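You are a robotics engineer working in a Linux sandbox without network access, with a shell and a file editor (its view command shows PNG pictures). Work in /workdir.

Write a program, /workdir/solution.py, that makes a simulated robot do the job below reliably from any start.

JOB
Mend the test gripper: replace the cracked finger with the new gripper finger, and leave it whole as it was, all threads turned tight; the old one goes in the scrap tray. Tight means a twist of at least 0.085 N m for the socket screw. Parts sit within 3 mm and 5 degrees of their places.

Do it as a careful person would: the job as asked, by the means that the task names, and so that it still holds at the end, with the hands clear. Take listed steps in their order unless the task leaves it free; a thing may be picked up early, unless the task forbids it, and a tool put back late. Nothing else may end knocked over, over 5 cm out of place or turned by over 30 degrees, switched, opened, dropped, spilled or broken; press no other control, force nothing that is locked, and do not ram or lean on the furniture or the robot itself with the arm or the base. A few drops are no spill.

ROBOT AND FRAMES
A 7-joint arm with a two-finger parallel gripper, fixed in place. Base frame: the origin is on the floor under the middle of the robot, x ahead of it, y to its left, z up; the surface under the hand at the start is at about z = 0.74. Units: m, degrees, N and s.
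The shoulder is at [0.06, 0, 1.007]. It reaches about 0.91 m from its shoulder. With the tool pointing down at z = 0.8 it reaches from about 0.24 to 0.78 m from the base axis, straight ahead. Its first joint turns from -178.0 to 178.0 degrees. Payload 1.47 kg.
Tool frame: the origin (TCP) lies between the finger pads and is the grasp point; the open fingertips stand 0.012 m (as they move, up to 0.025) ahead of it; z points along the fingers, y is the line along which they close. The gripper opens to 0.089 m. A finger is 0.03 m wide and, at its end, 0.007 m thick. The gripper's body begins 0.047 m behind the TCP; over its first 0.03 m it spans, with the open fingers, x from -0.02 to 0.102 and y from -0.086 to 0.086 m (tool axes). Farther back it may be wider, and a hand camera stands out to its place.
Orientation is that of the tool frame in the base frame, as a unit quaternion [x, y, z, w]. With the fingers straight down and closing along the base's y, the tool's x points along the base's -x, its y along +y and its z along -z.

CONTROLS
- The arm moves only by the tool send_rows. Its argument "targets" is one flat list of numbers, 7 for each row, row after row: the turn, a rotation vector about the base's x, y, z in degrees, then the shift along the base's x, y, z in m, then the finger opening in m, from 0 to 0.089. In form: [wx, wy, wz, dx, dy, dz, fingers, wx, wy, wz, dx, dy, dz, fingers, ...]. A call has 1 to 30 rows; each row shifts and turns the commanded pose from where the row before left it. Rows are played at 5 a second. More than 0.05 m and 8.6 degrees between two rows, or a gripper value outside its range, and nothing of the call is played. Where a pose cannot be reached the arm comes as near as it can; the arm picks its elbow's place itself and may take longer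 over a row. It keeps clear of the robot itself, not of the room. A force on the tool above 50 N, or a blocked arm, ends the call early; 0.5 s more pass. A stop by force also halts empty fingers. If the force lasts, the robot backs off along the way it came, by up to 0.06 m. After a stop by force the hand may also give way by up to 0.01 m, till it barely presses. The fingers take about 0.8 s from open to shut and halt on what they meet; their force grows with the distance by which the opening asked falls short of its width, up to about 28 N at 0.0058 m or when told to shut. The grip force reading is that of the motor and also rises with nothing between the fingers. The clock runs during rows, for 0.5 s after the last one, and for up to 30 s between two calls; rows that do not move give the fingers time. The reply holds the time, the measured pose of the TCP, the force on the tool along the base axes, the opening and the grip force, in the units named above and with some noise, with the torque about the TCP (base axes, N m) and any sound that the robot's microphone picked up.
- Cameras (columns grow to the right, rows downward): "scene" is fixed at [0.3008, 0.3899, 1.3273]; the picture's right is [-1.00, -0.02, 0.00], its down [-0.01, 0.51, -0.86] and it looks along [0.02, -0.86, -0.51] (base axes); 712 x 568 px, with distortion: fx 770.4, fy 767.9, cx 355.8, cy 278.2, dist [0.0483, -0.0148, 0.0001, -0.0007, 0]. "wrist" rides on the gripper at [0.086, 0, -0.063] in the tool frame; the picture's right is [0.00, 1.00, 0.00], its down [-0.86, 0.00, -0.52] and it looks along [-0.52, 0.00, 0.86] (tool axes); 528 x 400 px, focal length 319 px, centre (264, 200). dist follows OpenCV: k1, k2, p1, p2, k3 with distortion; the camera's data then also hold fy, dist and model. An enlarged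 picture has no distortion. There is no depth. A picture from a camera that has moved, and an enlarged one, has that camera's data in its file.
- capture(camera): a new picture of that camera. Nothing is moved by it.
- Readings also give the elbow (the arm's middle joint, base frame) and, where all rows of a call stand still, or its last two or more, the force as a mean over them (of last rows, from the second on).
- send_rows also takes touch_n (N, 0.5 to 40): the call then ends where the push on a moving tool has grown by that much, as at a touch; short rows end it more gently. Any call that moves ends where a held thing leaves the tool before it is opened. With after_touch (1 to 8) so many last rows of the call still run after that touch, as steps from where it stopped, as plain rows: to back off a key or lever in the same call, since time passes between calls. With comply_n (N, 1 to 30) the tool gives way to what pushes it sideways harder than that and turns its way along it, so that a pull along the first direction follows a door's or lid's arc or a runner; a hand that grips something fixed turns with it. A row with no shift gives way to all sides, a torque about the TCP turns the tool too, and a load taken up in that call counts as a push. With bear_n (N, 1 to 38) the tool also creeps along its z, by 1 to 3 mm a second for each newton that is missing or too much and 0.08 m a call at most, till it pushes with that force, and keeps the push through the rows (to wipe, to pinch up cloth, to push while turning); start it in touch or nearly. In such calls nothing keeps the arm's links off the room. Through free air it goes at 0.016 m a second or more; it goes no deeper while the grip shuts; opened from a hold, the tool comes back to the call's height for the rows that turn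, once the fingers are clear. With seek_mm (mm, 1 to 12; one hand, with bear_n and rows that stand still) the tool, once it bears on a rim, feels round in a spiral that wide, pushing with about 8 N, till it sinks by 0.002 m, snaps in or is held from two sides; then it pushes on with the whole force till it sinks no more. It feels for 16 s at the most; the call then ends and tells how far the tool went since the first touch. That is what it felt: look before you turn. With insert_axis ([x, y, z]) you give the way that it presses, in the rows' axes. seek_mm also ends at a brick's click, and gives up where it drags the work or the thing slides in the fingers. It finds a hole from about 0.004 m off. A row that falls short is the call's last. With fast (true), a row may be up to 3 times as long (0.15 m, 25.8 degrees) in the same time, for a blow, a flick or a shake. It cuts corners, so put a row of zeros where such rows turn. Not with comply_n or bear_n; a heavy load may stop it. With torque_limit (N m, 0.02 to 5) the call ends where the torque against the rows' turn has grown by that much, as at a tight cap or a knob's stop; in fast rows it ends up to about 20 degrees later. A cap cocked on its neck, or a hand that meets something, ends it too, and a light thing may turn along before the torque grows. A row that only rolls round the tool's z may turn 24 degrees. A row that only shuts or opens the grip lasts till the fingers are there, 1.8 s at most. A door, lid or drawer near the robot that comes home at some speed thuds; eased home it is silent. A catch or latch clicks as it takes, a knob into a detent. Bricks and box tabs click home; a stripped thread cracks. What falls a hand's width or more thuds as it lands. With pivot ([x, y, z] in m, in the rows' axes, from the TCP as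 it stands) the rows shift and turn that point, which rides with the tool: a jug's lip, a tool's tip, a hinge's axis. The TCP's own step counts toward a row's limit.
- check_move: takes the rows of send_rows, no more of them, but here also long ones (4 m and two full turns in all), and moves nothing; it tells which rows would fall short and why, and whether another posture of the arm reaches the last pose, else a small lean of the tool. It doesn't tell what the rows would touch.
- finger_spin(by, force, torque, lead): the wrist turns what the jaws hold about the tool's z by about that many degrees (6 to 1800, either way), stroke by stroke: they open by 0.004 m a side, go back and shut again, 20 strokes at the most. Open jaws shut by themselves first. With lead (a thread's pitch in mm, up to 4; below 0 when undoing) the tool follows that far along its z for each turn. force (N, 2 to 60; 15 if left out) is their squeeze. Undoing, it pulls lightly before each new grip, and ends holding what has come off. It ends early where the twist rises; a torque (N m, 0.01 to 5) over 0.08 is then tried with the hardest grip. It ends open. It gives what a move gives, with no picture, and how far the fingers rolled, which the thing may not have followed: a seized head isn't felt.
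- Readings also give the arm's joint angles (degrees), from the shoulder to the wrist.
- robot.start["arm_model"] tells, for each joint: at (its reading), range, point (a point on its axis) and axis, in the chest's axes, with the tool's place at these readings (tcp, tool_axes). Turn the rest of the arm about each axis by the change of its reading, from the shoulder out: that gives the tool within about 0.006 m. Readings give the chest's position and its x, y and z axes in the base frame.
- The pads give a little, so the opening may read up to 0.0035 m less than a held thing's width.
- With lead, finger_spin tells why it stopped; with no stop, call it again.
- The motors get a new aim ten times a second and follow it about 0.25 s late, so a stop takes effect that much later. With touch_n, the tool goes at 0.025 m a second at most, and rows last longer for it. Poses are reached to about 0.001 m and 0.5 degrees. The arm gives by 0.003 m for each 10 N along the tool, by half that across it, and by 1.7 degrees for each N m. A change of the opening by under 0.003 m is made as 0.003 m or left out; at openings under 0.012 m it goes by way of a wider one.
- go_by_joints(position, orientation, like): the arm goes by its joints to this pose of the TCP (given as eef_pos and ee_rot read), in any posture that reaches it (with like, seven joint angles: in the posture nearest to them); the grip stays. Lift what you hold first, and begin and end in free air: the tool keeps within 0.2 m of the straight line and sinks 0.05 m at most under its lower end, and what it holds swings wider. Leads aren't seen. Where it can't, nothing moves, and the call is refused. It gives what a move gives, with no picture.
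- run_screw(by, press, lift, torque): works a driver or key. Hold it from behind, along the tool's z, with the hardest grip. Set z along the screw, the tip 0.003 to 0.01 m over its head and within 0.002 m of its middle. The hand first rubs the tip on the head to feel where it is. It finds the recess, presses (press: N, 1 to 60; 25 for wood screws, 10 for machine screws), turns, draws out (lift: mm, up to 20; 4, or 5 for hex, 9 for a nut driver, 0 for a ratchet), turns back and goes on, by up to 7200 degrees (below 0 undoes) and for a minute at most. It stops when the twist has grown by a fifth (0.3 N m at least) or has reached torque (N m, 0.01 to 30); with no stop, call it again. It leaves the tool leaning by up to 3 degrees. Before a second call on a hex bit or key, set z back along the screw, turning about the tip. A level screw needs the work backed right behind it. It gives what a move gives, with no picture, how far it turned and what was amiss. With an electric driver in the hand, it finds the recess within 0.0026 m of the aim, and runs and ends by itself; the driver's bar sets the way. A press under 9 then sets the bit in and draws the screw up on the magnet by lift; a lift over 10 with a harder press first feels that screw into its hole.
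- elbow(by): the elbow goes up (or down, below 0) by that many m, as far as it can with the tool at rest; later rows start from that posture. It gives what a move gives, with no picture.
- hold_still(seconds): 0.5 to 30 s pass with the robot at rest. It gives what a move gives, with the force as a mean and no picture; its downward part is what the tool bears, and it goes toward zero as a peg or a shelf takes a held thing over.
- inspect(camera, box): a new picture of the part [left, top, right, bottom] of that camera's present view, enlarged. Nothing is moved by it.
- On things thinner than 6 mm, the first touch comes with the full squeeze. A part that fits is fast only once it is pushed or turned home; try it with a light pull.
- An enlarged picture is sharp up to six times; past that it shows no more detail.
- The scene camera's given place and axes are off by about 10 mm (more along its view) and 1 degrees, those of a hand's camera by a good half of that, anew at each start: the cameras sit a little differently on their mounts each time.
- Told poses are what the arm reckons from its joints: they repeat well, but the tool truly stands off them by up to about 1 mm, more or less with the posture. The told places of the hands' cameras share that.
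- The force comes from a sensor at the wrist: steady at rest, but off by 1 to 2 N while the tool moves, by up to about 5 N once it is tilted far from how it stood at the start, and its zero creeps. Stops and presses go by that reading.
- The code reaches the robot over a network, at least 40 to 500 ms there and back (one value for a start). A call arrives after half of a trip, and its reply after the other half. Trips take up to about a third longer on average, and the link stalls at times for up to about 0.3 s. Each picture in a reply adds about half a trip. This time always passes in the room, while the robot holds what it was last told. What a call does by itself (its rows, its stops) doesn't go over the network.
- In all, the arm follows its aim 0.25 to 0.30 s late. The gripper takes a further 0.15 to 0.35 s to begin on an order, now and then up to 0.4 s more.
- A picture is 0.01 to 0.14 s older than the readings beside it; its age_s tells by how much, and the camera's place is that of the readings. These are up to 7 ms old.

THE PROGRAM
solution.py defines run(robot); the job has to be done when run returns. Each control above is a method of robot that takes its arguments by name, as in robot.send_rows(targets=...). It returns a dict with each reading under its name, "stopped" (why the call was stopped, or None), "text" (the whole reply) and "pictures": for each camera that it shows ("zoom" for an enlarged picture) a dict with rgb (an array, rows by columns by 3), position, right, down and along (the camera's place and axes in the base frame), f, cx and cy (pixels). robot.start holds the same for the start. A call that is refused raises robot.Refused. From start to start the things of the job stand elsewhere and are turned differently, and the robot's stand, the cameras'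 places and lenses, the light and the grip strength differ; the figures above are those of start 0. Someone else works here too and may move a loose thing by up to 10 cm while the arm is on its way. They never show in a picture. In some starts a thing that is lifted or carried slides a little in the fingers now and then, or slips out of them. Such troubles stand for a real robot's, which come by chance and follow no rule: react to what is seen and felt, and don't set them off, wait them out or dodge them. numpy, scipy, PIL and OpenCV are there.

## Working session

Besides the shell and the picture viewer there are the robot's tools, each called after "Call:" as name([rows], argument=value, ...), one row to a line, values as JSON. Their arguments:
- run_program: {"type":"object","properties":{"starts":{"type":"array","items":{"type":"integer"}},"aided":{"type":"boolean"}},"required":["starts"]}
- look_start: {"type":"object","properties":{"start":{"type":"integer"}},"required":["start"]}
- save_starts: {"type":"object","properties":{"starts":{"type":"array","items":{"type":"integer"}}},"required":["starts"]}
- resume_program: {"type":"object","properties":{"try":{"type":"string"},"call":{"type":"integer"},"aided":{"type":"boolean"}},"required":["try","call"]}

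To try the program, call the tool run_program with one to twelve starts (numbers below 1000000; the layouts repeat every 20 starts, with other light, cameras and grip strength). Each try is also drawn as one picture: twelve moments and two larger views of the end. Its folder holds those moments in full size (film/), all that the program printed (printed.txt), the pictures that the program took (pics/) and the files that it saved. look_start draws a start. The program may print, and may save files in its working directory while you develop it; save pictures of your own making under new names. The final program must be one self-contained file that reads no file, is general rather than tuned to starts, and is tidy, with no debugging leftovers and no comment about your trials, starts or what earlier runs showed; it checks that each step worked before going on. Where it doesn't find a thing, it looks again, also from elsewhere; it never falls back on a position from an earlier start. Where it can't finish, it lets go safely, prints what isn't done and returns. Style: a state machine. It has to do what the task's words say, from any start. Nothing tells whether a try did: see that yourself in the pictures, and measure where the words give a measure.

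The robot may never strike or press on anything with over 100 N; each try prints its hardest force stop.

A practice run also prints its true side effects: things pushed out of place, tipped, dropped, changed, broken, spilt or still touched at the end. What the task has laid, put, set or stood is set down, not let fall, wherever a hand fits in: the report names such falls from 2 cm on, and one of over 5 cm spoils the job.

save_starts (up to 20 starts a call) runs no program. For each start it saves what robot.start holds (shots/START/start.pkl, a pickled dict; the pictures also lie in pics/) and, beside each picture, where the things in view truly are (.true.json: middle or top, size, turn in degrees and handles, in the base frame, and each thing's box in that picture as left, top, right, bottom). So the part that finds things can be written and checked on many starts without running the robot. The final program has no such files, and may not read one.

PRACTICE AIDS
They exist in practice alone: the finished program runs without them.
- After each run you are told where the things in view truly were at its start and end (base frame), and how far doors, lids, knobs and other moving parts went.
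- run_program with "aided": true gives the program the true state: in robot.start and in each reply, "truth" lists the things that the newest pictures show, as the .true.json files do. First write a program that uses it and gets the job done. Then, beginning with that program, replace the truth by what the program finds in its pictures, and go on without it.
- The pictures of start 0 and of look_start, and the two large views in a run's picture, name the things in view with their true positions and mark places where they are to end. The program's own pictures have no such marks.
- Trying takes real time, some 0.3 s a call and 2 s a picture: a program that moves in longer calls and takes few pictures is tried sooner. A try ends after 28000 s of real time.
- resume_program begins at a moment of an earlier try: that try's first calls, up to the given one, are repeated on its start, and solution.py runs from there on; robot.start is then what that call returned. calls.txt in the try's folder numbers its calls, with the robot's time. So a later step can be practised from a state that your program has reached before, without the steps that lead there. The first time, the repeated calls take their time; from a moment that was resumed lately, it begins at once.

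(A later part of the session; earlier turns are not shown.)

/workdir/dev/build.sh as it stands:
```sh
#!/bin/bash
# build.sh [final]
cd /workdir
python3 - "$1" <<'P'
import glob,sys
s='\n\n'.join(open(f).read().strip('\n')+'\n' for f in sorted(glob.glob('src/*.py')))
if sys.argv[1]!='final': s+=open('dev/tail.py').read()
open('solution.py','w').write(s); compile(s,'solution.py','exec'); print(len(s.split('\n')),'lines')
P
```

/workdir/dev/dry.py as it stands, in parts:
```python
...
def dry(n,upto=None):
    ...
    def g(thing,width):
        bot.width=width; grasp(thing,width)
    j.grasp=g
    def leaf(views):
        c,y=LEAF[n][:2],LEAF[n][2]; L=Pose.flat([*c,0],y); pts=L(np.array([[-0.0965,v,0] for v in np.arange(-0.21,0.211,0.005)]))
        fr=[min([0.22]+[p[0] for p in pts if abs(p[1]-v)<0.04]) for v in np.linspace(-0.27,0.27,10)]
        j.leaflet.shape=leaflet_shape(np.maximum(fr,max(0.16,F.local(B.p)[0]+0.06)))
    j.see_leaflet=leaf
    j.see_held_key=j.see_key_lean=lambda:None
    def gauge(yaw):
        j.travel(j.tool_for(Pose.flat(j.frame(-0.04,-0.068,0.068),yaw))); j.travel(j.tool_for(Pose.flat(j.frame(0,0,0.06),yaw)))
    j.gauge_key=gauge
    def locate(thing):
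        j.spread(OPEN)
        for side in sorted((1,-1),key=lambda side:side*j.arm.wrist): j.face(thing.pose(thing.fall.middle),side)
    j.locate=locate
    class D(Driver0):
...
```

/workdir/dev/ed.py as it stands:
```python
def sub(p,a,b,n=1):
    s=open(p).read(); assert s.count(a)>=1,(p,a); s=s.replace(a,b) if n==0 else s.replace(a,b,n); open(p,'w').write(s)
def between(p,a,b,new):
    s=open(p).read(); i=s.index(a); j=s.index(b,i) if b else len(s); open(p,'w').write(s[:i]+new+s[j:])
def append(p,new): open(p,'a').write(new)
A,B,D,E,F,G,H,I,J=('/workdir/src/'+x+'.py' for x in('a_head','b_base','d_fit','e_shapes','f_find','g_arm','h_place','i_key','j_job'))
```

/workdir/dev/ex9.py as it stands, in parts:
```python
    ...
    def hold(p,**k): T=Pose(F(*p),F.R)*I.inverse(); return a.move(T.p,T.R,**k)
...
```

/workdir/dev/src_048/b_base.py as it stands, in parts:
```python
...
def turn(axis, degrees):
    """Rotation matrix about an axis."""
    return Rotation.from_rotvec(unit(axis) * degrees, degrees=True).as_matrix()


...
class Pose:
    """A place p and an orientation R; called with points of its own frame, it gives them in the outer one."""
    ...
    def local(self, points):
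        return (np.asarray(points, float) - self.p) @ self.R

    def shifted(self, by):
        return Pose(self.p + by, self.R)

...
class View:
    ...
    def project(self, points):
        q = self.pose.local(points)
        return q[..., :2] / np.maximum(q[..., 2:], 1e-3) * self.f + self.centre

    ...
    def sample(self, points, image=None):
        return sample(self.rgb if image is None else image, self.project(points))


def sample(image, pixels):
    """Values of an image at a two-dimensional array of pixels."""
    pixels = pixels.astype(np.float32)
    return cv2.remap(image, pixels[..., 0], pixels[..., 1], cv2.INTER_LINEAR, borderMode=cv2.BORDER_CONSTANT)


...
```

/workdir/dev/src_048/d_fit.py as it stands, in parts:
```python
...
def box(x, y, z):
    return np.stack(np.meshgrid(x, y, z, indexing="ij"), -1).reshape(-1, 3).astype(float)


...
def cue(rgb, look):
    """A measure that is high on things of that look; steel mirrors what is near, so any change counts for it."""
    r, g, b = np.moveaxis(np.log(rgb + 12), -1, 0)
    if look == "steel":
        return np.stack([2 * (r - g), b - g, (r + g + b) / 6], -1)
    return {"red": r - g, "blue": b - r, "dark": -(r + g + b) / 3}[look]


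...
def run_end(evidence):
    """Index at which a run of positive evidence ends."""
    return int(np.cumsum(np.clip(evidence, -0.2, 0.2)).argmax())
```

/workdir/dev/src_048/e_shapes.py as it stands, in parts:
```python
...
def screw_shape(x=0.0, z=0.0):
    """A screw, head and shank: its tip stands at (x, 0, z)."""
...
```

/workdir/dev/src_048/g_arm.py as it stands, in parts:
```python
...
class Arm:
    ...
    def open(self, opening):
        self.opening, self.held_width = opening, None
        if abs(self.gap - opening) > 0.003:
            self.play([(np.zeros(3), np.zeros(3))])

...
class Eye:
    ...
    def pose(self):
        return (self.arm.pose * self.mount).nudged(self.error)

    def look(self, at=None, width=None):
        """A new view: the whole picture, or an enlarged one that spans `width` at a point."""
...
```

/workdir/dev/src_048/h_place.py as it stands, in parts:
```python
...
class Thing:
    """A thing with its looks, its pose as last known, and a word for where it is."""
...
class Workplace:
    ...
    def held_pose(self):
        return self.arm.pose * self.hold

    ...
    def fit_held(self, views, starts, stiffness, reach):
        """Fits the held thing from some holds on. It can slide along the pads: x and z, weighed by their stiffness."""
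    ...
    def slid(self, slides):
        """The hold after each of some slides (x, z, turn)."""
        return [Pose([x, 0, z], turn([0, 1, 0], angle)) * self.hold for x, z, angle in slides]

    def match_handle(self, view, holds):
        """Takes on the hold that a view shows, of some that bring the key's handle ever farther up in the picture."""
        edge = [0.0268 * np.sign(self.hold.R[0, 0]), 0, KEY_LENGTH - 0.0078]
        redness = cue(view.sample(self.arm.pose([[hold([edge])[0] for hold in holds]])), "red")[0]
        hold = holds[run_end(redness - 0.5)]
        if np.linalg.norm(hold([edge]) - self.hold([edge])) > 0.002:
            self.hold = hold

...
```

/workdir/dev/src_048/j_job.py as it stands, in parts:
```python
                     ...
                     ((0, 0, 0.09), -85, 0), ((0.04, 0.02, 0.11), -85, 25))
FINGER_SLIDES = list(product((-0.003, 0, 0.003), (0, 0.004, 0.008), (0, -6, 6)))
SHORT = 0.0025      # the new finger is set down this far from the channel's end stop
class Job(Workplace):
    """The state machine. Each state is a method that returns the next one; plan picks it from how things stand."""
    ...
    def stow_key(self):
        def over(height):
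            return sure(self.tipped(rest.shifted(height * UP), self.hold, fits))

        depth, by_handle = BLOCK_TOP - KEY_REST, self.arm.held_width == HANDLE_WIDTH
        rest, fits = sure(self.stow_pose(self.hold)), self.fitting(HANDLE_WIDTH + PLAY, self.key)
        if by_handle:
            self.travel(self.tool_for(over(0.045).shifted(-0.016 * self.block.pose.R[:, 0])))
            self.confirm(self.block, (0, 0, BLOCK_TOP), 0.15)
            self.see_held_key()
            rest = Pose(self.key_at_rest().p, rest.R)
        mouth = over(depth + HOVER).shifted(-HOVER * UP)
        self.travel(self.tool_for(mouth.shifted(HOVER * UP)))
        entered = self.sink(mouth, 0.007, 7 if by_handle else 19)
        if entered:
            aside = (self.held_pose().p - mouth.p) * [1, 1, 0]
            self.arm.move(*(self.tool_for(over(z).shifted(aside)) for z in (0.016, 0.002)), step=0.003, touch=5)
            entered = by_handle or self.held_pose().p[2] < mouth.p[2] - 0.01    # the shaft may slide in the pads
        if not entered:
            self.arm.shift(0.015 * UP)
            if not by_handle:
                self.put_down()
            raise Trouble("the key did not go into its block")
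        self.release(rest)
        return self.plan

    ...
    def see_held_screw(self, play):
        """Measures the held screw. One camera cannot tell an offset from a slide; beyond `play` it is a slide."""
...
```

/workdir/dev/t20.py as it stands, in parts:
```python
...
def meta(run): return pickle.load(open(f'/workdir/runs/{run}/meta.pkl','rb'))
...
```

View /workdir/dev/m.png

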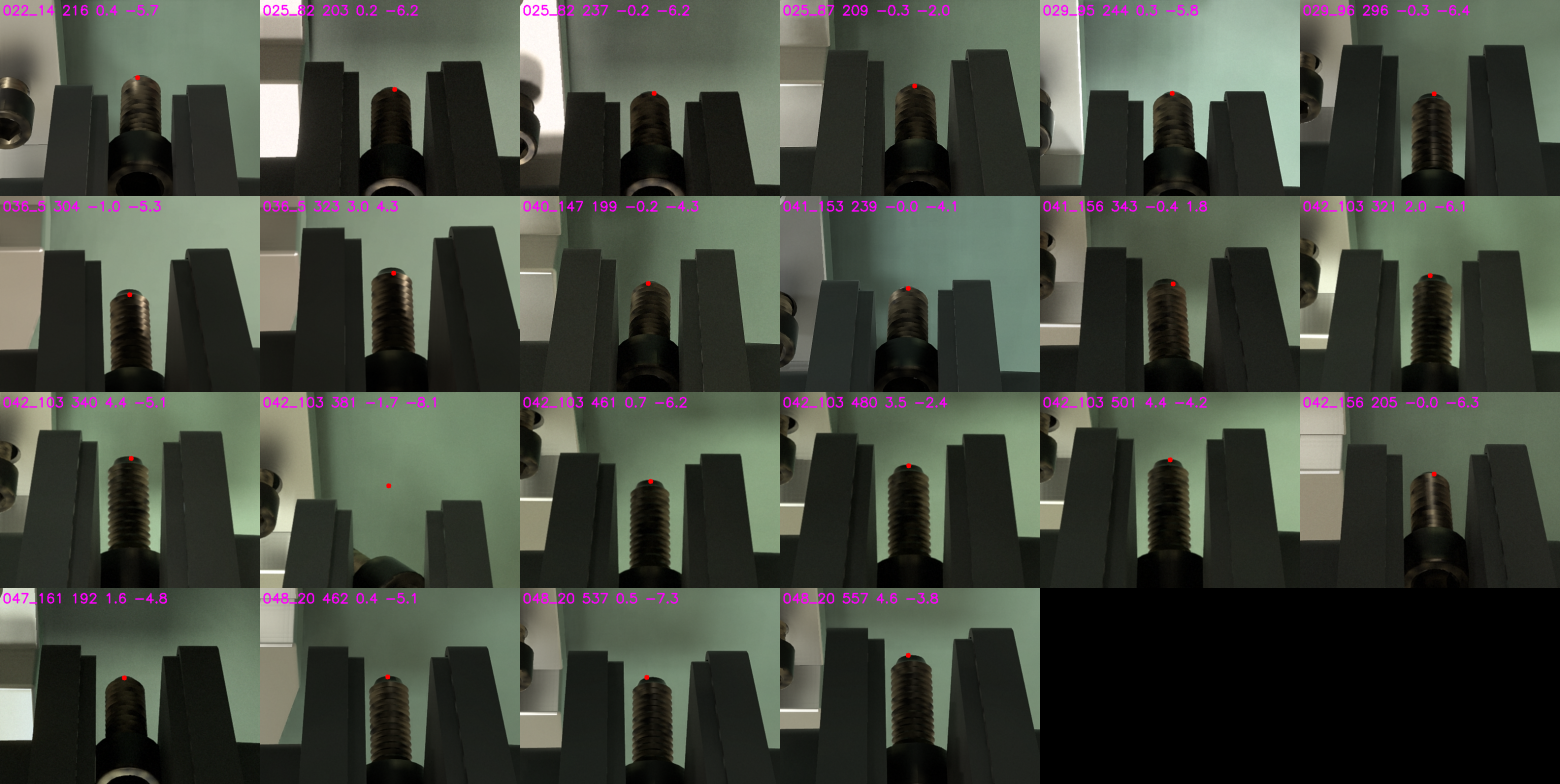

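```bash
cd /workdir; export OMP_NUM_THREADS=1; cat > /tmp/e.py <<'E'
exec(open('/workdir/dev/ed.py').read())
between(J,"    def see_held_screw(self, play):","        eye = self.arm.pose.local(view.pose.p)",'''    def see_held_screw(self, play):
        """Measures the held screw, starting from where its shank ends against the bench.

        One camera cannot tell an offset from a slide; beyond `play` it is a slide.
        """
        view, corners = self.eye.look(self.held_pose().p, 0.04), self.hold(self.held.corners)
        end = corners[view.project(self.arm.pose(corners))[:, 1].argmin()] * [1, 0, 1]
        offsets = box(np.arange(-0.009, 0.009, 0.0001), (-0.001, 0, 0.001), [0]).reshape(-1, 3, 3)
        colours = cue(view.sample(self.arm.pose(end + offsets)), "steel")
        contrast = np.linalg.norm(colours - np.median(colours[-20:], (0, 1)), axis=-1).mean(1)
        offset = offsets[run_end(contrast - np.median(contrast[:30]) / 2), 1]
        seen = self.fit_held([view], [self.hold.shifted(offset)], (0.05, 20), 0.001)
''')
E
python3 /tmp/e.py; grep -n "slid(" src/*.py; awk '/!! Dropped/{f=1} f' runs/048_start26/notes.txt | cut -c1-150 | grep -v "stroke\|standing\|CHECK_THING\|search\| find " | awk '/TAKE_SCREW/{exit} {if ($3=="probe") printf "%s ", $4; else print}' | head -60; for r in 048_start26 048_start160 048_start169 048_start19 048_start46; do echo $r; grep -B7 -A4 "!! Trouble the key did not go into the" runs/$r/notes.txt | cut -c1-120| grep -v "TIGHTEN\|UNDO"; done
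```

```text
src/h_place.py:448:    def slid(self, slides):
src/j_job.py:355:        hold = self.fit_held(views, self.slid(FINGER_SLIDES), (0.05, 0.05), 0.003)
[128 t211] !! Dropped it slipped out of the fingers q0.87 s0.90
[128 t211] UNWIND
[141 t232]    spot the hex key [-31.8, -111.3, 14.0] y45 n123
[146 t245]    locate the hex key mid [-59.2, -81.4, 16.4] up [-0.47, 0.88, 0.1] y42.5 q0.95
[146 t245]    key_place astray
[146 t245] FETCH_STRAY
[148 t258]    confirm the key's block [23.2, -129.7, 0.0] y-93.7 q0.97
[160 t278]    take the hex key hold [24.1, 0.0, 60.9] [-36.4, -0.0] pitch 45 
[161 t280] STOW_KEY
1.1 -8.5 [178 t310]    locate the hex key mid [22.6, -155.8, 55.9] up [-0.01, 0.02, 1.0] y166.3 q0.92
[178 t310]    key_place block
[178 t310] TAKE_KEY
[180 t316]    confirm the key's block [23.7, -129.2, 0.0] y-93.4 q0.94
[186 t324]    take the hex key hold [-0.5, 0.0, 93.0] [0.2, -0.0] pitch 0 
[187 t325] UNDO
[190 t327]    fit_held [-0.1, -0.2, 93.1] was [-0.5, 0.0, 93.0] lean [-0.0, -0.1] q0.90 
[192 t332]    gauge_key [0.2, -0.2, 92.7]
[194 t334]    aim [13.1, -0.1, 44.0] q0.99
[200 t342]    swing -75 stiff True tip [0.0, -0.7, -3.7] F[0.5, 0.0, 0.5]
[244 t422]    see_key_lean lean [0.9, 0.0] 
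[245 t424] STOW_KEY
[252 t434]    confirm the key's block [23.9, -128.9, 0.0] y-93.4 q0.90
[254 t434]    fit_held [-3.7, -1.2, 93.5] was [-0.3, -0.0, 93.6] lean [2.9, -0.0] q0.88 
-0.2 -0.2 -0.5 -0.1 -0.6 -0.4 -0.1 [264 t454] !! Trouble the key did not go into its block q0.88 s0.26
[264 t454] STOW_KEY
[266 t455]    confirm the key's block [24.2, -129.0, 0.0] y-93.4 q0.91
[268 t455]    fit_held [-3.4, -1.1, 93.7] was [-3.7, -1.2, 93.4] lean [2.8, -0.1] q0.87 
-0.3 2.9 2.5 2.9 2.5 2.6 2.6 [278 t475] !! Trouble the key did not go into its block q0.87 s0.26
[278 t475] STOW_KEY
[280 t476]    confirm the key's block [24.0, -129.2, 0.0] y-93.4 q0.94
[282 t476]    fit_held [-2.2, -0.8, 96.5] was [-3.5, -1.1, 96.3] lean [2.0, -0.1] q0.90 
-0.0 -0.2 -9.6 [302 t506]    locate the hex key mid [21.2, -154.6, 55.7] up [-0.05, 0.0, 1.0] y177.1 q0.97
[302 t506]    key_place block
048_start26
[473 t779]    gauge_key [1.2, 0.6, 97.6]
[475 t780]    aim [-14.0, 0.3, 47.3] q0.80
[478 t786]    swing -75 stiff False tip [1.0, -0.2, -2.5] F[0.4, 0.3, 2.8]
[479 t788]    swing -75 stiff False tip [0.6, -1.0, -2.5] F[0.3, -1.7, 2.9]
[480 t791]    swing -75 stiff False tip [0.0, -1.2, -3.0] F[-0.3, -1.9, 3.6]
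[481 t793]    swing -40 stiff False tip [-0.1, -1.2, -2.7] F[0.4, -1.2, 2.6]
[492 t812]    swing -75 stiff False tip [0.9, -1.1, 3.6] F[-0.5, -0.4, 2.5]
[493 t813] !! Trouble the key did not go into the front screw q0.80 s0.26
[497 t817]    fit_held [2.1, 0.3, 104.4] was [1.3, 0.6, 104.2] lean [-1.3, 0.0] q0.94 
[499 t822]    gauge_key [2.1, 0.3, 104.4]
[501 t824]    aim [-13.9, 0.4, 47.3] q0.93
048_start160
[523 t940]    fit_held [-0.1, -0.5, 93.0] was [0.1, -0.0, 92.9] lean [0.3, -0.0] q0.93 
[525 t945]    gauge_key [0.2, -0.4, 92.5]
[527 t946]    aim [13.5, -0.2, 48.3] q0.87
[531 t952]    swing -75 stiff False tip [-0.1, -0.8, 0.0] F[-0.3, 1.6, 3.5]
[536 t961]    swing -75 stiff False tip [1.2, 0.1, 0.1] F[-0.2, 1.5, 3.3]
[542 t971]    swing -75 stiff False tip [-1.6, -0.9, 3.4] F[-0.5, 1.2, 3.2]
[543 t972] !! Trouble the key did not go into the rear screw q0.87 s0.59
[546 t975]    fit_held [-0.3, -0.6, 95.5] was [0.2, -0.4, 95.4] lean [0.6, -0.0] q0.90 
[548 t980]    gauge_key [-0.6, -0.6, 96.2]
[550 t982]    aim [13.0, 0.1, 48.3] q0.79
048_start169
[374 t744]    see_standing_key lean [0.2, 0.1] s0.22 q0.97 true tilt None
[379 t752]    take the hex key hold [-0.2, 0.0, 92.7] [0.2, -0.0] pitch 0 
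[383 t758]    fit_held [-0.8, -0.1, 92.7] was [-0.2, 0.0, 92.7] lean [0.5, -0.0] q0.93 
[385 t763]    gauge_key [-0.6, -0.1, 92.4]
[387 t765]    aim [-13.3, 0.1, 48.1] q0.82
[390 t770]    swing -75 stiff False tip [-0.6, -0.2, 1.0] F[0.2, -1.2, 3.1]
[391 t772] !! Trouble the key did not go into the front screw q0.82 s0.22
[394 t775]    fit_held [0.7, 0.1, 97.4] was [-0.7, -0.1, 97.3] lean [-0.4, -0.0] q0.93 
[396 t780]    gauge_key [-0.2, 0.1, 99.3]
[398 t782]    aim [-13.2, 0.2, 48.1] q0.93
048_start19
[46 t71]    fit_held [-15.9, 0.3, 91.6] was [-16.2, -0.0, 91.6] lean [9.7, -0.0] q0.98 
[48 t76]    gauge_key [-17.1, 0.2, 93.4]
[50 t77]    aim [-13.0, -0.1, 44.0] q0.97
[57 t85]    swing -75 stiff False tip [0.5, 0.2, -0.2] F[-0.6, 0.6, 5.2]
[63 t95]    swing -75 stiff False tip [2.4, -2.5, -2.4] F[3.5, 1.8, -0.1]
[64 t97]    swing -75 stiff False tip [3.3, -3.3, -6.1] F[2.7, 0.5, 3.8]
[65 t98] !! Trouble the key did not go into the front screw q0.97 s0.93
[68 t100]    fit_held [-13.6, -0.6, 93.9] was [-17.1, 0.2, 93.4] lean [7.4, -0.0] q0.96 
[70 t105]    gauge_key [-13.5, -0.6, 93.6]
[72 t106]    aim [-13.2, 0.0, 44.0] q0.99
048_start46
[129 t216]    stroke stiff False turned 1872 tip [0.1, -0.0, -0.3] F[0.6, -0.5, 2.6] T-0.01
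[130 t216]    see_key_lean lean [0.3, 0.0] 
[136 t222]    fit_held [0.5, 0.8, 92.9] was [0.1, -0.0, 92.8] lean [0.1, 0.0] q1.00 
[138 t227]    gauge_key [0.5, 0.8, 92.9]
[140 t229]    aim [13.1, 0.5, 44.0] q0.99
[147 t237]    swing -75 stiff True tip [0.3, -0.1, 3.4] F[0.1, 0.1, 1.0]
[148 t238] !! Trouble the key did not go into the rear screw q0.99 s0.99
[151 t239]    fit_held [0.8, 0.5, 101.2] was [0.5, 0.8, 101.2] lean [-0.2, 0.0] q1.00 
[153 t244]    gauge_key [1.4, 0.5, 99.9]
[155 t246]    aim [12.9, 0.4, 44.0] q0.99
```

```bash
cd /workdir; export OMP_NUM_THREADS=1; cat > /tmp/e.py <<'E'
exec(open('/workdir/dev/ed.py').read())
between(H,"    def slid(self, slides):","    def match_handle","")
sub(J,"self.slid(FINGER_SLIDES)","[slide * self.hold for slide in FINGER_SLIDES]")
sub(J,"FINGER_SLIDES = list(product((-0.003, 0, 0.003), (0, 0.004, 0.008), (0, -6, 6)))","""# How a finger may have slid and turned between the pads.
FINGER_SLIDES = [Pose([x, 0, z], turn([0, 1, 0], angle))
                 for x, z, angle in product((-0.003, 0, 0.003), (0, 0.004, 0.008), (0, -6, 6))]""")
sub(J,"7 if by_handle else 19","7 if by_handle and not self.misses else 19")
E
python3 /tmp/e.py; grep -n "see_held_screw\|slid" dev/dry.py dev/tail.py | cut -c1-200; sed -i 's/j.see_held_key=j.see_key_lean=lambda:None/j.see_held_key=j.see_key_lean=j.see_held_screw=lambda *a:None/' dev/dry.py; dev/build.sh; cat > dev/t36.py <<'E'
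__name__='x'; exec(open('/workdir/dev/fv.py').read())
for run,n in (('048_start20',462),('048_start20',537),('047_start161',192),('048_start160',340)):
    v=view(run,n); j=Job.__new__(Job)
    class O: pass
    j.arm=O(); j.arm.pose=v.tool; j.eye=O(); j.eye.look=lambda *a:v; j.held=Thing('s','hand',screw_shape()); j.hold=h=Pose(*v.meta['hold'][1:])
    j.see_held_screw(0.008); print(np.round(h.p*1000,1),np.round(j.hold.p*1000,1))
E
python3 dev/t36.py; python3 dev/dry.py 1 4 5; awk 'length>120' src/*.py
```

```text
2320 lines
[-5.2 -0.  39.7] [-4.4  0.  39.5]
[-4.3 -0.  39.6] [-2.4 -0.  39.6]
[-3.2 -0.  35.7] [-1.3  0.  35.7]
[ 1.8  0.  36. ] [ 2.3 -0.  36. ]
1 t816 <10,-7> <10,-7> finish [] 0 []
4 t809 <15,0> <15,0> finish [] 0 []
5 t914 turn_new <[-0.12 -0.23],-180> <-0,4> <-0,4> finish [] 0 []
```

Call:
run_program(starts=[5,17,41,45,47,65,76,96,97,98,103,107])

```text
start 5: the program ran to its end; ended at 879 s after 527 calls; force stops 0; side effects: none; picture: runs/049_start5/film.png
truly, at the start (base frame, m): gripper finger middle [0.475, 0.235, 0.75], turned -126.0 degrees; socket screw middle [0.426, 0.407, 0.773], turned -45.0 degrees; socket screw middle [0.408, 0.388, 0.773], turned -45.0 degrees; cracked finger middle [0.389, 0.373, 0.778], turned -45.0 degrees; scrap top [0.258, 0.527, 0.744], turned -45.0 degrees; hex key middle [0.536, 0.279, 0.797], turned -41.0 degrees; tool block middle [0.517, 0.297, 0.756], turned -41.0 degrees; leaflet middle [0.646, 0.539, 0.873], turned -43.0 degrees
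truly, at the end (base frame, m): gripper finger middle [0.389, 0.372, 0.778], turned -45.0 degrees; socket screw middle [0.426, 0.407, 0.773], turned 151.0 degrees; socket screw middle [0.408, 0.388, 0.773], turned 140.0 degrees; cracked finger middle [0.258, 0.528, 0.754], turned -46.0 degrees; scrap top [0.258, 0.527, 0.744], turned -45.0 degrees; hex key middle [0.535, 0.278, 0.797], turned -42.0 degrees; tool block middle [0.517, 0.297, 0.756], turned -42.0 degrees; scrap tray middle [0.258, 0.527, 0.754], turned -45.0 degrees; leaflet middle [0.646, 0.539, 0.873], turned -43.0 degrees
done
t 878.7 calls 527

start 17: the program ran to its end; ended at 2811 s after 1202 calls; force stops 0; side effects: none; picture: runs/049_start17/film.png
truly, at the start (base frame, m): gripper finger middle [0.38, -0.199, 0.75], turned -119.0 degrees; socket screw middle [0.539, -0.014, 0.773], turned -90.0 degrees; socket screw middle [0.513, -0.014, 0.773], turned -90.0 degrees; cracked finger middle [0.489, -0.011, 0.778], turned -90.0 degrees; scrap top [0.505, 0.19, 0.744], turned -90.0 degrees; hex key middle [0.624, -0.189, 0.797], turned -91.0 degrees; scrap tray middle [0.505, 0.19, 0.754], turned -90.0 degrees; tool block middle [0.626, -0.163, 0.756], turned -91.0 degrees
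truly, at the end (base frame, m): gripper finger middle [0.489, -0.011, 0.778], turned -90.0 degrees; socket screw middle [0.513, -0.014, 0.773], turned 92.0 degrees; socket screw middle [0.539, -0.014, 0.773], turned -119.0 degrees; cracked finger middle [0.506, 0.191, 0.754], turned -91.0 degrees; scrap top [0.505, 0.19, 0.744], turned -90.0 degrees; hex key middle [0.623, -0.19, 0.797], turned -92.0 degrees; scrap tray middle [0.505, 0.19, 0.754], turned -90.0 degrees; tool block middle [0.625, -0.163, 0.756], turned -92.0 degrees; leaflet middle [0.829, -0.002, 0.873], turned -85.0 degrees; plug-in relay middle [0.47, 0.355, 0.758], turned -90.0 degrees
insert_screw: it slipped out of the fingers
fit_new: it slipped out of the fingers
check_thing: the new finger is not where it seemed to be
check_thing: the front screw is not where it seemed to be
check_thing: the front screw is not where it seemed to be
check_thing: the front screw is not where it seemed to be
check_thing: the front screw is not where it seemed to be
check_thing: the front screw is not where it seemed to be
check_thing: the front screw is not where it seemed to be
check_thing: the front screw is not where it seemed to be
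check_thing: the rear screw is not where it seemed to be
check_thing: the rear screw is not where it seemed to be
check_thing: the rear screw is not where it seemed to be
check_thing: the rear screw is not where it seemed to be
check_thing: the rear screw is not where it seemed to be
check_thing: the rear screw is not where it seemed to be
check_thing: the rear screw is not where it seemed to be
fetch_new: it slipped out of the fingers
check_thing: the new finger is not where it seemed to be
fetch_new: it slipped out of the fingers
check_thing: the new finger is not where it seemed to be
fetch_new: it slipped out of the fingers
check_thing: the new finger is not where it seemed to be
check_thing: the new finger is not where it seemed to be
check_thing: the new finger is not where it seemed to be
check_thing: the new finger is not where it seemed to be
fetch_stray: the fingers did not get hold of the rear screw
check_thing: the rear screw is not where it seemed to be
tighten: it slipped out of the fingers
stow_key: the key did not go into its block
done
t 2810.5 calls 1202

start 41: the program ran to its end; ended at 900 s after 537 calls; force stops 0; side effects: none; picture: runs/049_start41/film.png
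truly, at the start (base frame, m): gripper finger middle [0.332, 0.534, 0.75], turned -96.0 degrees; socket screw middle [0.214, 0.639, 0.773], turned 0.0 degrees; socket screw middle [0.214, 0.613, 0.773], turned 0.0 degrees; cracked finger middle [0.212, 0.589, 0.778], turned 0.0 degrees; scrap top [0.01, 0.605, 0.744], turned 0.0 degrees
truly, at the end (base frame, m): gripper finger middle [0.212, 0.589, 0.778], turned 1.0 degrees; socket screw middle [0.214, 0.639, 0.773], turned -134.0 degrees; socket screw middle [0.214, 0.613, 0.773], turned -178.0 degrees; cracked finger middle [0.008, 0.606, 0.754], turned 0.0 degrees; scrap top [0.01, 0.605, 0.744], turned 0.0 degrees; hex key middle [0.359, 0.662, 0.797], turned 173.0 degrees; tool block middle [0.334, 0.668, 0.756], turned -7.0 degrees; scrap tray middle [0.01, 0.605, 0.754], turned 0.0 degrees; leaflet middle [0.268, 0.922, 0.873], turned 12.0 degrees
fit_new: it slipped out of the fingers
tighten: the key did not go into the front screw
done
t 899.6 calls 537

start 45: the program ran to its end; ended at 881 s after 532 calls; force stops 0; side effects: none; picture: runs/049_start45/film.png
truly, at the start (base frame, m): gripper finger middle [0.475, 0.235, 0.75], turned -126.0 degrees; socket screw middle [0.426, 0.407, 0.773], turned -45.0 degrees; socket screw middle [0.408, 0.388, 0.773], turned -45.0 degrees; cracked finger middle [0.389, 0.373, 0.778], turned -45.0 degrees; scrap top [0.258, 0.527, 0.744], turned -45.0 degrees; scrap tray middle [0.258, 0.527, 0.754], turned -45.0 degrees; plug-in relay middle [0.117, 0.619, 0.758], turned -45.0 degrees; plug-in relay middle [0.165, 0.667, 0.758], turned -45.0 degrees; hex key middle [0.536, 0.279, 0.797], turned -41.0 degrees; processor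 card middle [0.229, 0.722, 0.776], turned -45.0 degrees; tool block middle [0.517, 0.297, 0.756], turned -41.0 degrees; card stand middle [0.231, 0.723, 0.748], turned -45.0 degrees
truly, at the end (base frame, m): gripper finger middle [0.39, 0.373, 0.778], turned -44.0 degrees; socket screw middle [0.426, 0.407, 0.773], turned -151.0 degrees; socket screw middle [0.408, 0.388, 0.773], turned 144.0 degrees; cracked finger middle [0.259, 0.529, 0.754], turned -45.0 degrees; scrap top [0.258, 0.527, 0.744], turned -45.0 degrees; hex key middle [0.535, 0.278, 0.797], turned -42.0 degrees; tool block middle [0.517, 0.296, 0.756], turned -42.0 degrees; scrap tray middle [0.258, 0.527, 0.754], turned -45.0 degrees; leaflet middle [0.646, 0.539, 0.873], turned -43.0 degrees
done
t 881.1 calls 532

start 47: the program ran to its end; ended at 924 s after 451 calls; force stops 0; side effects: none; picture: runs/049_start47/film.png
truly, at the start (base frame, m): gripper finger middle [0.118, -0.479, 0.75], turned -153.0 degrees; socket screw middle [0.3, -0.462, 0.773], turned -135.0 degrees; socket screw middle [0.282, -0.443, 0.773], turned -135.0 degrees; cracked finger middle [0.267, -0.425, 0.778], turned -135.0 degrees; scrap top [0.421, -0.294, 0.744], turned -135.0 degrees; motor driver middle [0.477, -0.074, 0.753], turned -135.0 degrees; plug-in relay middle [0.513, -0.152, 0.758], turned -135.0 degrees; motor driver middle [0.527, -0.025, 0.755], turned -135.0 degrees; plug-in relay middle [0.561, -0.2, 0.758], turned -135.0 degrees; scrap tray middle [0.421, -0.294, 0.754], turned -135.0 degrees; motor driver middle [0.576, 0.025, 0.753], turned -135.0 degrees; processor card middle [0.615, -0.265, 0.776], turned -135.0 degrees
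truly, at the end (base frame, m): gripper finger middle [0.266, -0.424, 0.778], turned -135.0 degrees; socket screw middle [0.3, -0.462, 0.773], turned 94.0 degrees; socket screw middle [0.282, -0.443, 0.773], turned 148.0 degrees; cracked finger middle [0.422, -0.295, 0.754], turned -134.0 degrees; scrap top [0.421, -0.294, 0.744], turned -135.0 degrees; hex key middle [0.225, -0.644, 0.797], turned 62.0 degrees; scrap tray middle [0.421, -0.294, 0.754], turned -135.0 degrees; tool block middle [0.237, -0.621, 0.756], turned -118.0 degrees; leaflet middle [0.575, -0.56, 0.873], turned -143.0 degrees
done
t 923.5 calls 451

start 65: the program ran to its end; ended at 865 s after 527 calls; force stops 0; side effects: none; picture: runs/049_start65/film.png
truly, at the start (base frame, m): gripper finger middle [0.475, 0.235, 0.75], turned -126.0 degrees; socket screw middle [0.426, 0.407, 0.773], turned -45.0 degrees; socket screw middle [0.408, 0.388, 0.773], turned -45.0 degrees; cracked finger middle [0.389, 0.373, 0.778], turned -45.0 degrees; scrap top [0.258, 0.527, 0.744], turned -45.0 degrees; scrap tray middle [0.258, 0.527, 0.754], turned -45.0 degrees; plug-in relay middle [0.117, 0.619, 0.758], turned -45.0 degrees; plug-in relay middle [0.165, 0.667, 0.758], turned -45.0 degrees; hex key middle [0.536, 0.279, 0.797], turned -41.0 degrees; processor card middle [0.229, 0.722, 0.776], turned -45.0 degrees; tool block middle [0.517, 0.297, 0.756], turned -41.0 degrees
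truly, at the end (base frame, m): gripper finger middle [0.389, 0.373, 0.778], turned -45.0 degrees; socket screw middle [0.426, 0.407, 0.773], turned -123.0 degrees; socket screw middle [0.408, 0.388, 0.773], turned 150.0 degrees; cracked finger middle [0.258, 0.529, 0.754], turned -45.0 degrees; scrap top [0.258, 0.527, 0.744], turned -45.0 degrees; hex key middle [0.538, 0.28, 0.797], turned -42.0 degrees; tool block middle [0.517, 0.297, 0.756], turned -42.0 degrees; scrap tray middle [0.258, 0.527, 0.754], turned -45.0 degrees; leaflet middle [0.646, 0.539, 0.873], turned -43.0 degrees
done
t 864.7 calls 527

start 76: the program ran to its end; ended at 1377 s after 629 calls; force stops 0; side effects: none; picture: runs/049_start76/film.png
truly, at the start (base frame, m): gripper finger middle [0.412, -0.358, 0.75], turned 2.0 degrees; socket screw middle [0.489, -0.164, 0.773], turned -90.0 degrees; socket screw middle [0.463, -0.164, 0.773], turned -90.0 degrees; cracked finger middle [0.439, -0.161, 0.778], turned -90.0 degrees; scrap top [0.455, 0.04, 0.744], turned -90.0 degrees; scrap tray middle [0.455, 0.04, 0.754], turned -90.0 degrees; plug-in relay middle [0.42, 0.205, 0.758], turned -90.0 degrees; plug-in relay middle [0.488, 0.205, 0.758], turned -90.0 degrees; processor card middle [0.572, 0.198, 0.776], turned -90.0 degrees; motor driver middle [0.34, 0.235, 0.753], turned -90.0 degrees; card stand middle [0.575, 0.198, 0.748], turned -90.0 degrees; motor driver middle [0.34, 0.305, 0.755], turned -90.0 degrees; leaflet middle [0.765, -0.061, 0.873], turned -84.0 degrees; motor driver middle [0.34, 0.375, 0.753], turned -90.0 degrees
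truly, at the end (base frame, m): gripper finger middle [0.439, -0.161, 0.778], turned -90.0 degrees; socket screw middle [0.489, -0.164, 0.773], turned 117.0 degrees; socket screw middle [0.463, -0.164, 0.773], turned -122.0 degrees; cracked finger middle [0.455, 0.04, 0.754], turned -90.0 degrees; scrap top [0.455, 0.04, 0.744], turned -90.0 degrees; hex key middle [0.558, -0.355, 0.797], turned -95.0 degrees; scrap tray middle [0.455, 0.04, 0.754], turned -90.0 degrees; tool block middle [0.56, -0.327, 0.756], turned -95.0 degrees; leaflet middle [0.765, -0.061, 0.873], turned -84.0 degrees; plug-in relay middle [0.42, 0.205, 0.758], turned -90.0 degrees
stow_key: it slipped out of the fingers
check_thing: the hex key is not where it seemed to be
check_thing: the hex key is not where it seemed to be
check_thing: the hex key is not where it seemed to be
done
t 1376.6 calls 629

start 96: the program ran to its end; ended at 835 s after 482 calls; force stops 0; side effects: none; picture: runs/049_start96/film.png
truly, at the start (base frame, m): gripper finger middle [0.412, -0.358, 0.75], turned 2.0 degrees; socket screw middle [0.489, -0.164, 0.773], turned -90.0 degrees; socket screw middle [0.463, -0.164, 0.773], turned -90.0 degrees; cracked finger middle [0.439, -0.161, 0.778], turned -90.0 degrees; scrap top [0.455, 0.04, 0.744], turned -90.0 degrees; plug-in relay middle [0.42, 0.205, 0.758], turned -90.0 degrees; plug-in relay middle [0.488, 0.205, 0.758], turned -90.0 degrees; processor card middle [0.572, 0.198, 0.776], turned -90.0 degrees; motor driver middle [0.34, 0.235, 0.753], turned -90.0 degrees; motor driver middle [0.34, 0.305, 0.755], turned -90.0 degrees; scrap tray middle [0.455, 0.04, 0.754], turned -90.0 degrees; card stand middle [0.575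, 0.198, 0.748], turned -90.0 degrees; motor driver middle [0.34, 0.375, 0.753], turned -90.0 degrees; leaflet middle [0.759, 0.41, 0.873], turned -90.0 degrees
truly, at the end (base frame, m): gripper finger middle [0.439, -0.161, 0.778], turned -90.0 degrees; socket screw middle [0.489, -0.164, 0.773], turned 125.0 degrees; socket screw middle [0.463, -0.164, 0.773], turned -179.0 degrees; cracked finger middle [0.456, 0.042, 0.754], turned -90.0 degrees; scrap top [0.455, 0.04, 0.744], turned -90.0 degrees; scrap tray middle [0.455, 0.04, 0.754], turned -90.0 degrees; leaflet middle [0.765, -0.062, 0.873], turned -84.0 degrees; plug-in relay middle [0.42, 0.205, 0.758], turned -90.0 degrees
done
t 834.5 calls 482

start 97: the program ran to its end; ended at 852 s after 478 calls; force stops 0; side effects: none; picture: runs/049_start97/film.png
truly, at the start (base frame, m): gripper finger middle [0.38, -0.199, 0.75], turned -119.0 degrees; socket screw middle [0.539, -0.014, 0.773], turned -90.0 degrees; socket screw middle [0.513, -0.014, 0.773], turned -90.0 degrees; cracked finger middle [0.489, -0.011, 0.778], turned -90.0 degrees; scrap top [0.505, 0.19, 0.744], turned -90.0 degrees; hex key middle [0.624, -0.189, 0.797], turned -91.0 degrees; tool block middle [0.626, -0.163, 0.756], turned -91.0 degrees
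truly, at the end (base frame, m): gripper finger middle [0.489, -0.012, 0.778], turned -90.0 degrees; socket screw middle [0.539, -0.014, 0.773], turned 153.0 degrees; socket screw middle [0.513, -0.014, 0.773], turned 91.0 degrees; cracked finger middle [0.505, 0.19, 0.754], turned -91.0 degrees; scrap top [0.505, 0.19, 0.744], turned -90.0 degrees; hex key middle [0.625, -0.188, 0.797], turned -91.0 degrees; scrap tray middle [0.505, 0.19, 0.754], turned -90.0 degrees; tool block middle [0.626, -0.163, 0.756], turned -92.0 degrees; leaflet middle [0.829, -0.002, 0.873], turned -85.0 degrees
done
t 851.5 calls 478

start 98: the program ran to its end; ended at 984 s after 564 calls; force stops 0; side effects: none; picture: runs/049_start98/film.png
truly, at the start (base frame, m): gripper finger middle [0.404, -0.292, 0.75], turned -139.0 degrees; socket screw middle [0.489, -0.164, 0.773], turned -90.0 degrees; socket screw middle [0.463, -0.164, 0.773], turned -90.0 degrees; cracked finger middle [0.439, -0.161, 0.778], turned -90.0 degrees; scrap top [0.455, 0.04, 0.744], turned -90.0 degrees; leaflet middle [0.751, -0.103, 0.873], turned -100.0 degrees; scrap tray middle [0.455, 0.04, 0.754], turned -90.0 degrees; processor card middle [0.572, 0.198, 0.776], turned -90.0 degrees; plug-in relay middle [0.488, 0.205, 0.758], turned -90.0 degrees; card stand middle [0.575, 0.198, 0.748], turned -90.0 degrees; plug-in relay middle [0.42, 0.205, 0.758], turned -90.0 degrees; hex key middle [0.524, -0.367, 0.797], turned -78.0 degrees; tool block middle [0.521, -0.341, 0.756], turned -78.0 degrees; motor driver middle [0.34, 0.235, 0.753], turned -90.0 degrees
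truly, at the end (base frame, m): gripper finger middle [0.439, -0.161, 0.778], turned -90.0 degrees; socket screw middle [0.489, -0.164, 0.773], turned 109.0 degrees; socket screw middle [0.463, -0.164, 0.773], turned -173.0 degrees; cracked finger middle [0.457, 0.042, 0.754], turned -90.0 degrees; scrap top [0.455, 0.04, 0.744], turned -90.0 degrees; hex key middle [0.526, -0.364, 0.797], turned 102.0 degrees; tool block middle [0.52, -0.341, 0.756], turned -79.0 degrees; scrap tray middle [0.455, 0.04, 0.754], turned -90.0 degrees; leaflet middle [0.751, -0.103, 0.873], turned -100.0 degrees; plug-in relay middle [0.42, 0.205, 0.758], turned -90.0 degrees
fit_new: it slipped out of the fingers
done
t 983.6 calls 564

start 103: the program ran to its end; ended at 782 s after 485 calls; force stops 0; side effects: none; picture: runs/049_start103/film.png
truly, at the start (base frame, m): gripper finger middle [0.458, 0.197, 0.75], turned 26.0 degrees; socket screw middle [0.497, 0.407, 0.773], turned -45.0 degrees; socket screw middle [0.479, 0.388, 0.773], turned -45.0 degrees; cracked finger middle [0.46, 0.373, 0.778], turned -45.0 degrees; scrap top [0.329, 0.527, 0.744], turned -45.0 degrees; motor driver middle [0.11, 0.583, 0.753], turned -45.0 degrees; plug-in relay middle [0.187, 0.619, 0.758], turned -45.0 degrees; motor driver middle [0.06, 0.633, 0.755], turned -45.0 degrees; plug-in relay middle [0.235, 0.667, 0.758], turned -45.0 degrees; motor driver middle [0.011, 0.682, 0.753], turned -45.0 degrees; scrap tray middle [0.329, 0.527, 0.754], turned -45.0 degrees; processor card middle [0.3, 0.722, 0.776], turned -45.0 degrees; card stand middle [0.302, 0.723, 0.748], turned -45.0 degrees
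truly, at the end (base frame, m): gripper finger middle [0.46, 0.373, 0.778], turned -44.0 degrees; socket screw middle [0.497, 0.407, 0.773], turned -148.0 degrees; socket screw middle [0.479, 0.388, 0.773], turned 110.0 degrees; cracked finger middle [0.329, 0.529, 0.754], turned -45.0 degrees; scrap top [0.329, 0.527, 0.744], turned -45.0 degrees; tool block middle [0.627, 0.289, 0.756], turned -34.0 degrees; scrap tray middle [0.329, 0.527, 0.754], turned -45.0 degrees; leaflet middle [0.61, 0.662, 0.873], turned -42.0 degrees
done
t 782.3 calls 485

start 107: the program ran to its end; ended at 824 s after 480 calls; force stops 0; side effects: none; picture: runs/049_start107/film.png
truly, at the start (base frame, m): gripper finger middle [0.118, -0.479, 0.75], turned -153.0 degrees; socket screw middle [0.3, -0.462, 0.773], turned -135.0 degrees; socket screw middle [0.282, -0.443, 0.773], turned -135.0 degrees; cracked finger middle [0.267, -0.425, 0.778], turned -135.0 degrees; scrap top [0.421, -0.294, 0.744], turned -135.0 degrees; plug-in relay middle [0.513, -0.152, 0.758], turned -135.0 degrees; motor driver middle [0.477, -0.074, 0.753], turned -135.0 degrees; plug-in relay middle [0.561, -0.2, 0.758], turned -135.0 degrees; motor driver middle [0.527, -0.025, 0.755], turned -135.0 degrees; scrap tray middle [0.421, -0.294, 0.754], turned -135.0 degrees; processor card middle [0.615, -0.265, 0.776], turned -135.0 degrees; card stand middle [0.617, -0.267, 0.748], turned -135.0 degrees; motor driver middle [0.576, 0.025, 0.753], turned -135.0 degrees; motor driver middle [0.626, 0.074, 0.755], turned -135.0 degrees
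truly, at the end (base frame, m): gripper finger middle [0.267, -0.425, 0.778], turned -135.0 degrees; socket screw middle [0.3, -0.462, 0.773], turned 79.0 degrees; socket screw middle [0.282, -0.443, 0.773], turned 123.0 degrees; cracked finger middle [0.422, -0.294, 0.754], turned -134.0 degrees; scrap top [0.421, -0.294, 0.744], turned -135.0 degrees; hex key middle [0.225, -0.645, 0.797], turned 63.0 degrees; scrap tray middle [0.421, -0.294, 0.754], turned -135.0 degrees; tool block middle [0.238, -0.623, 0.756], turned -116.0 degrees; leaflet middle [0.575, -0.56, 0.873], turned -143.0 degrees; plug-in relay middle [0.513, -0.152, 0.758], turned -135.0 degrees
done
t 824.1 calls 480
```

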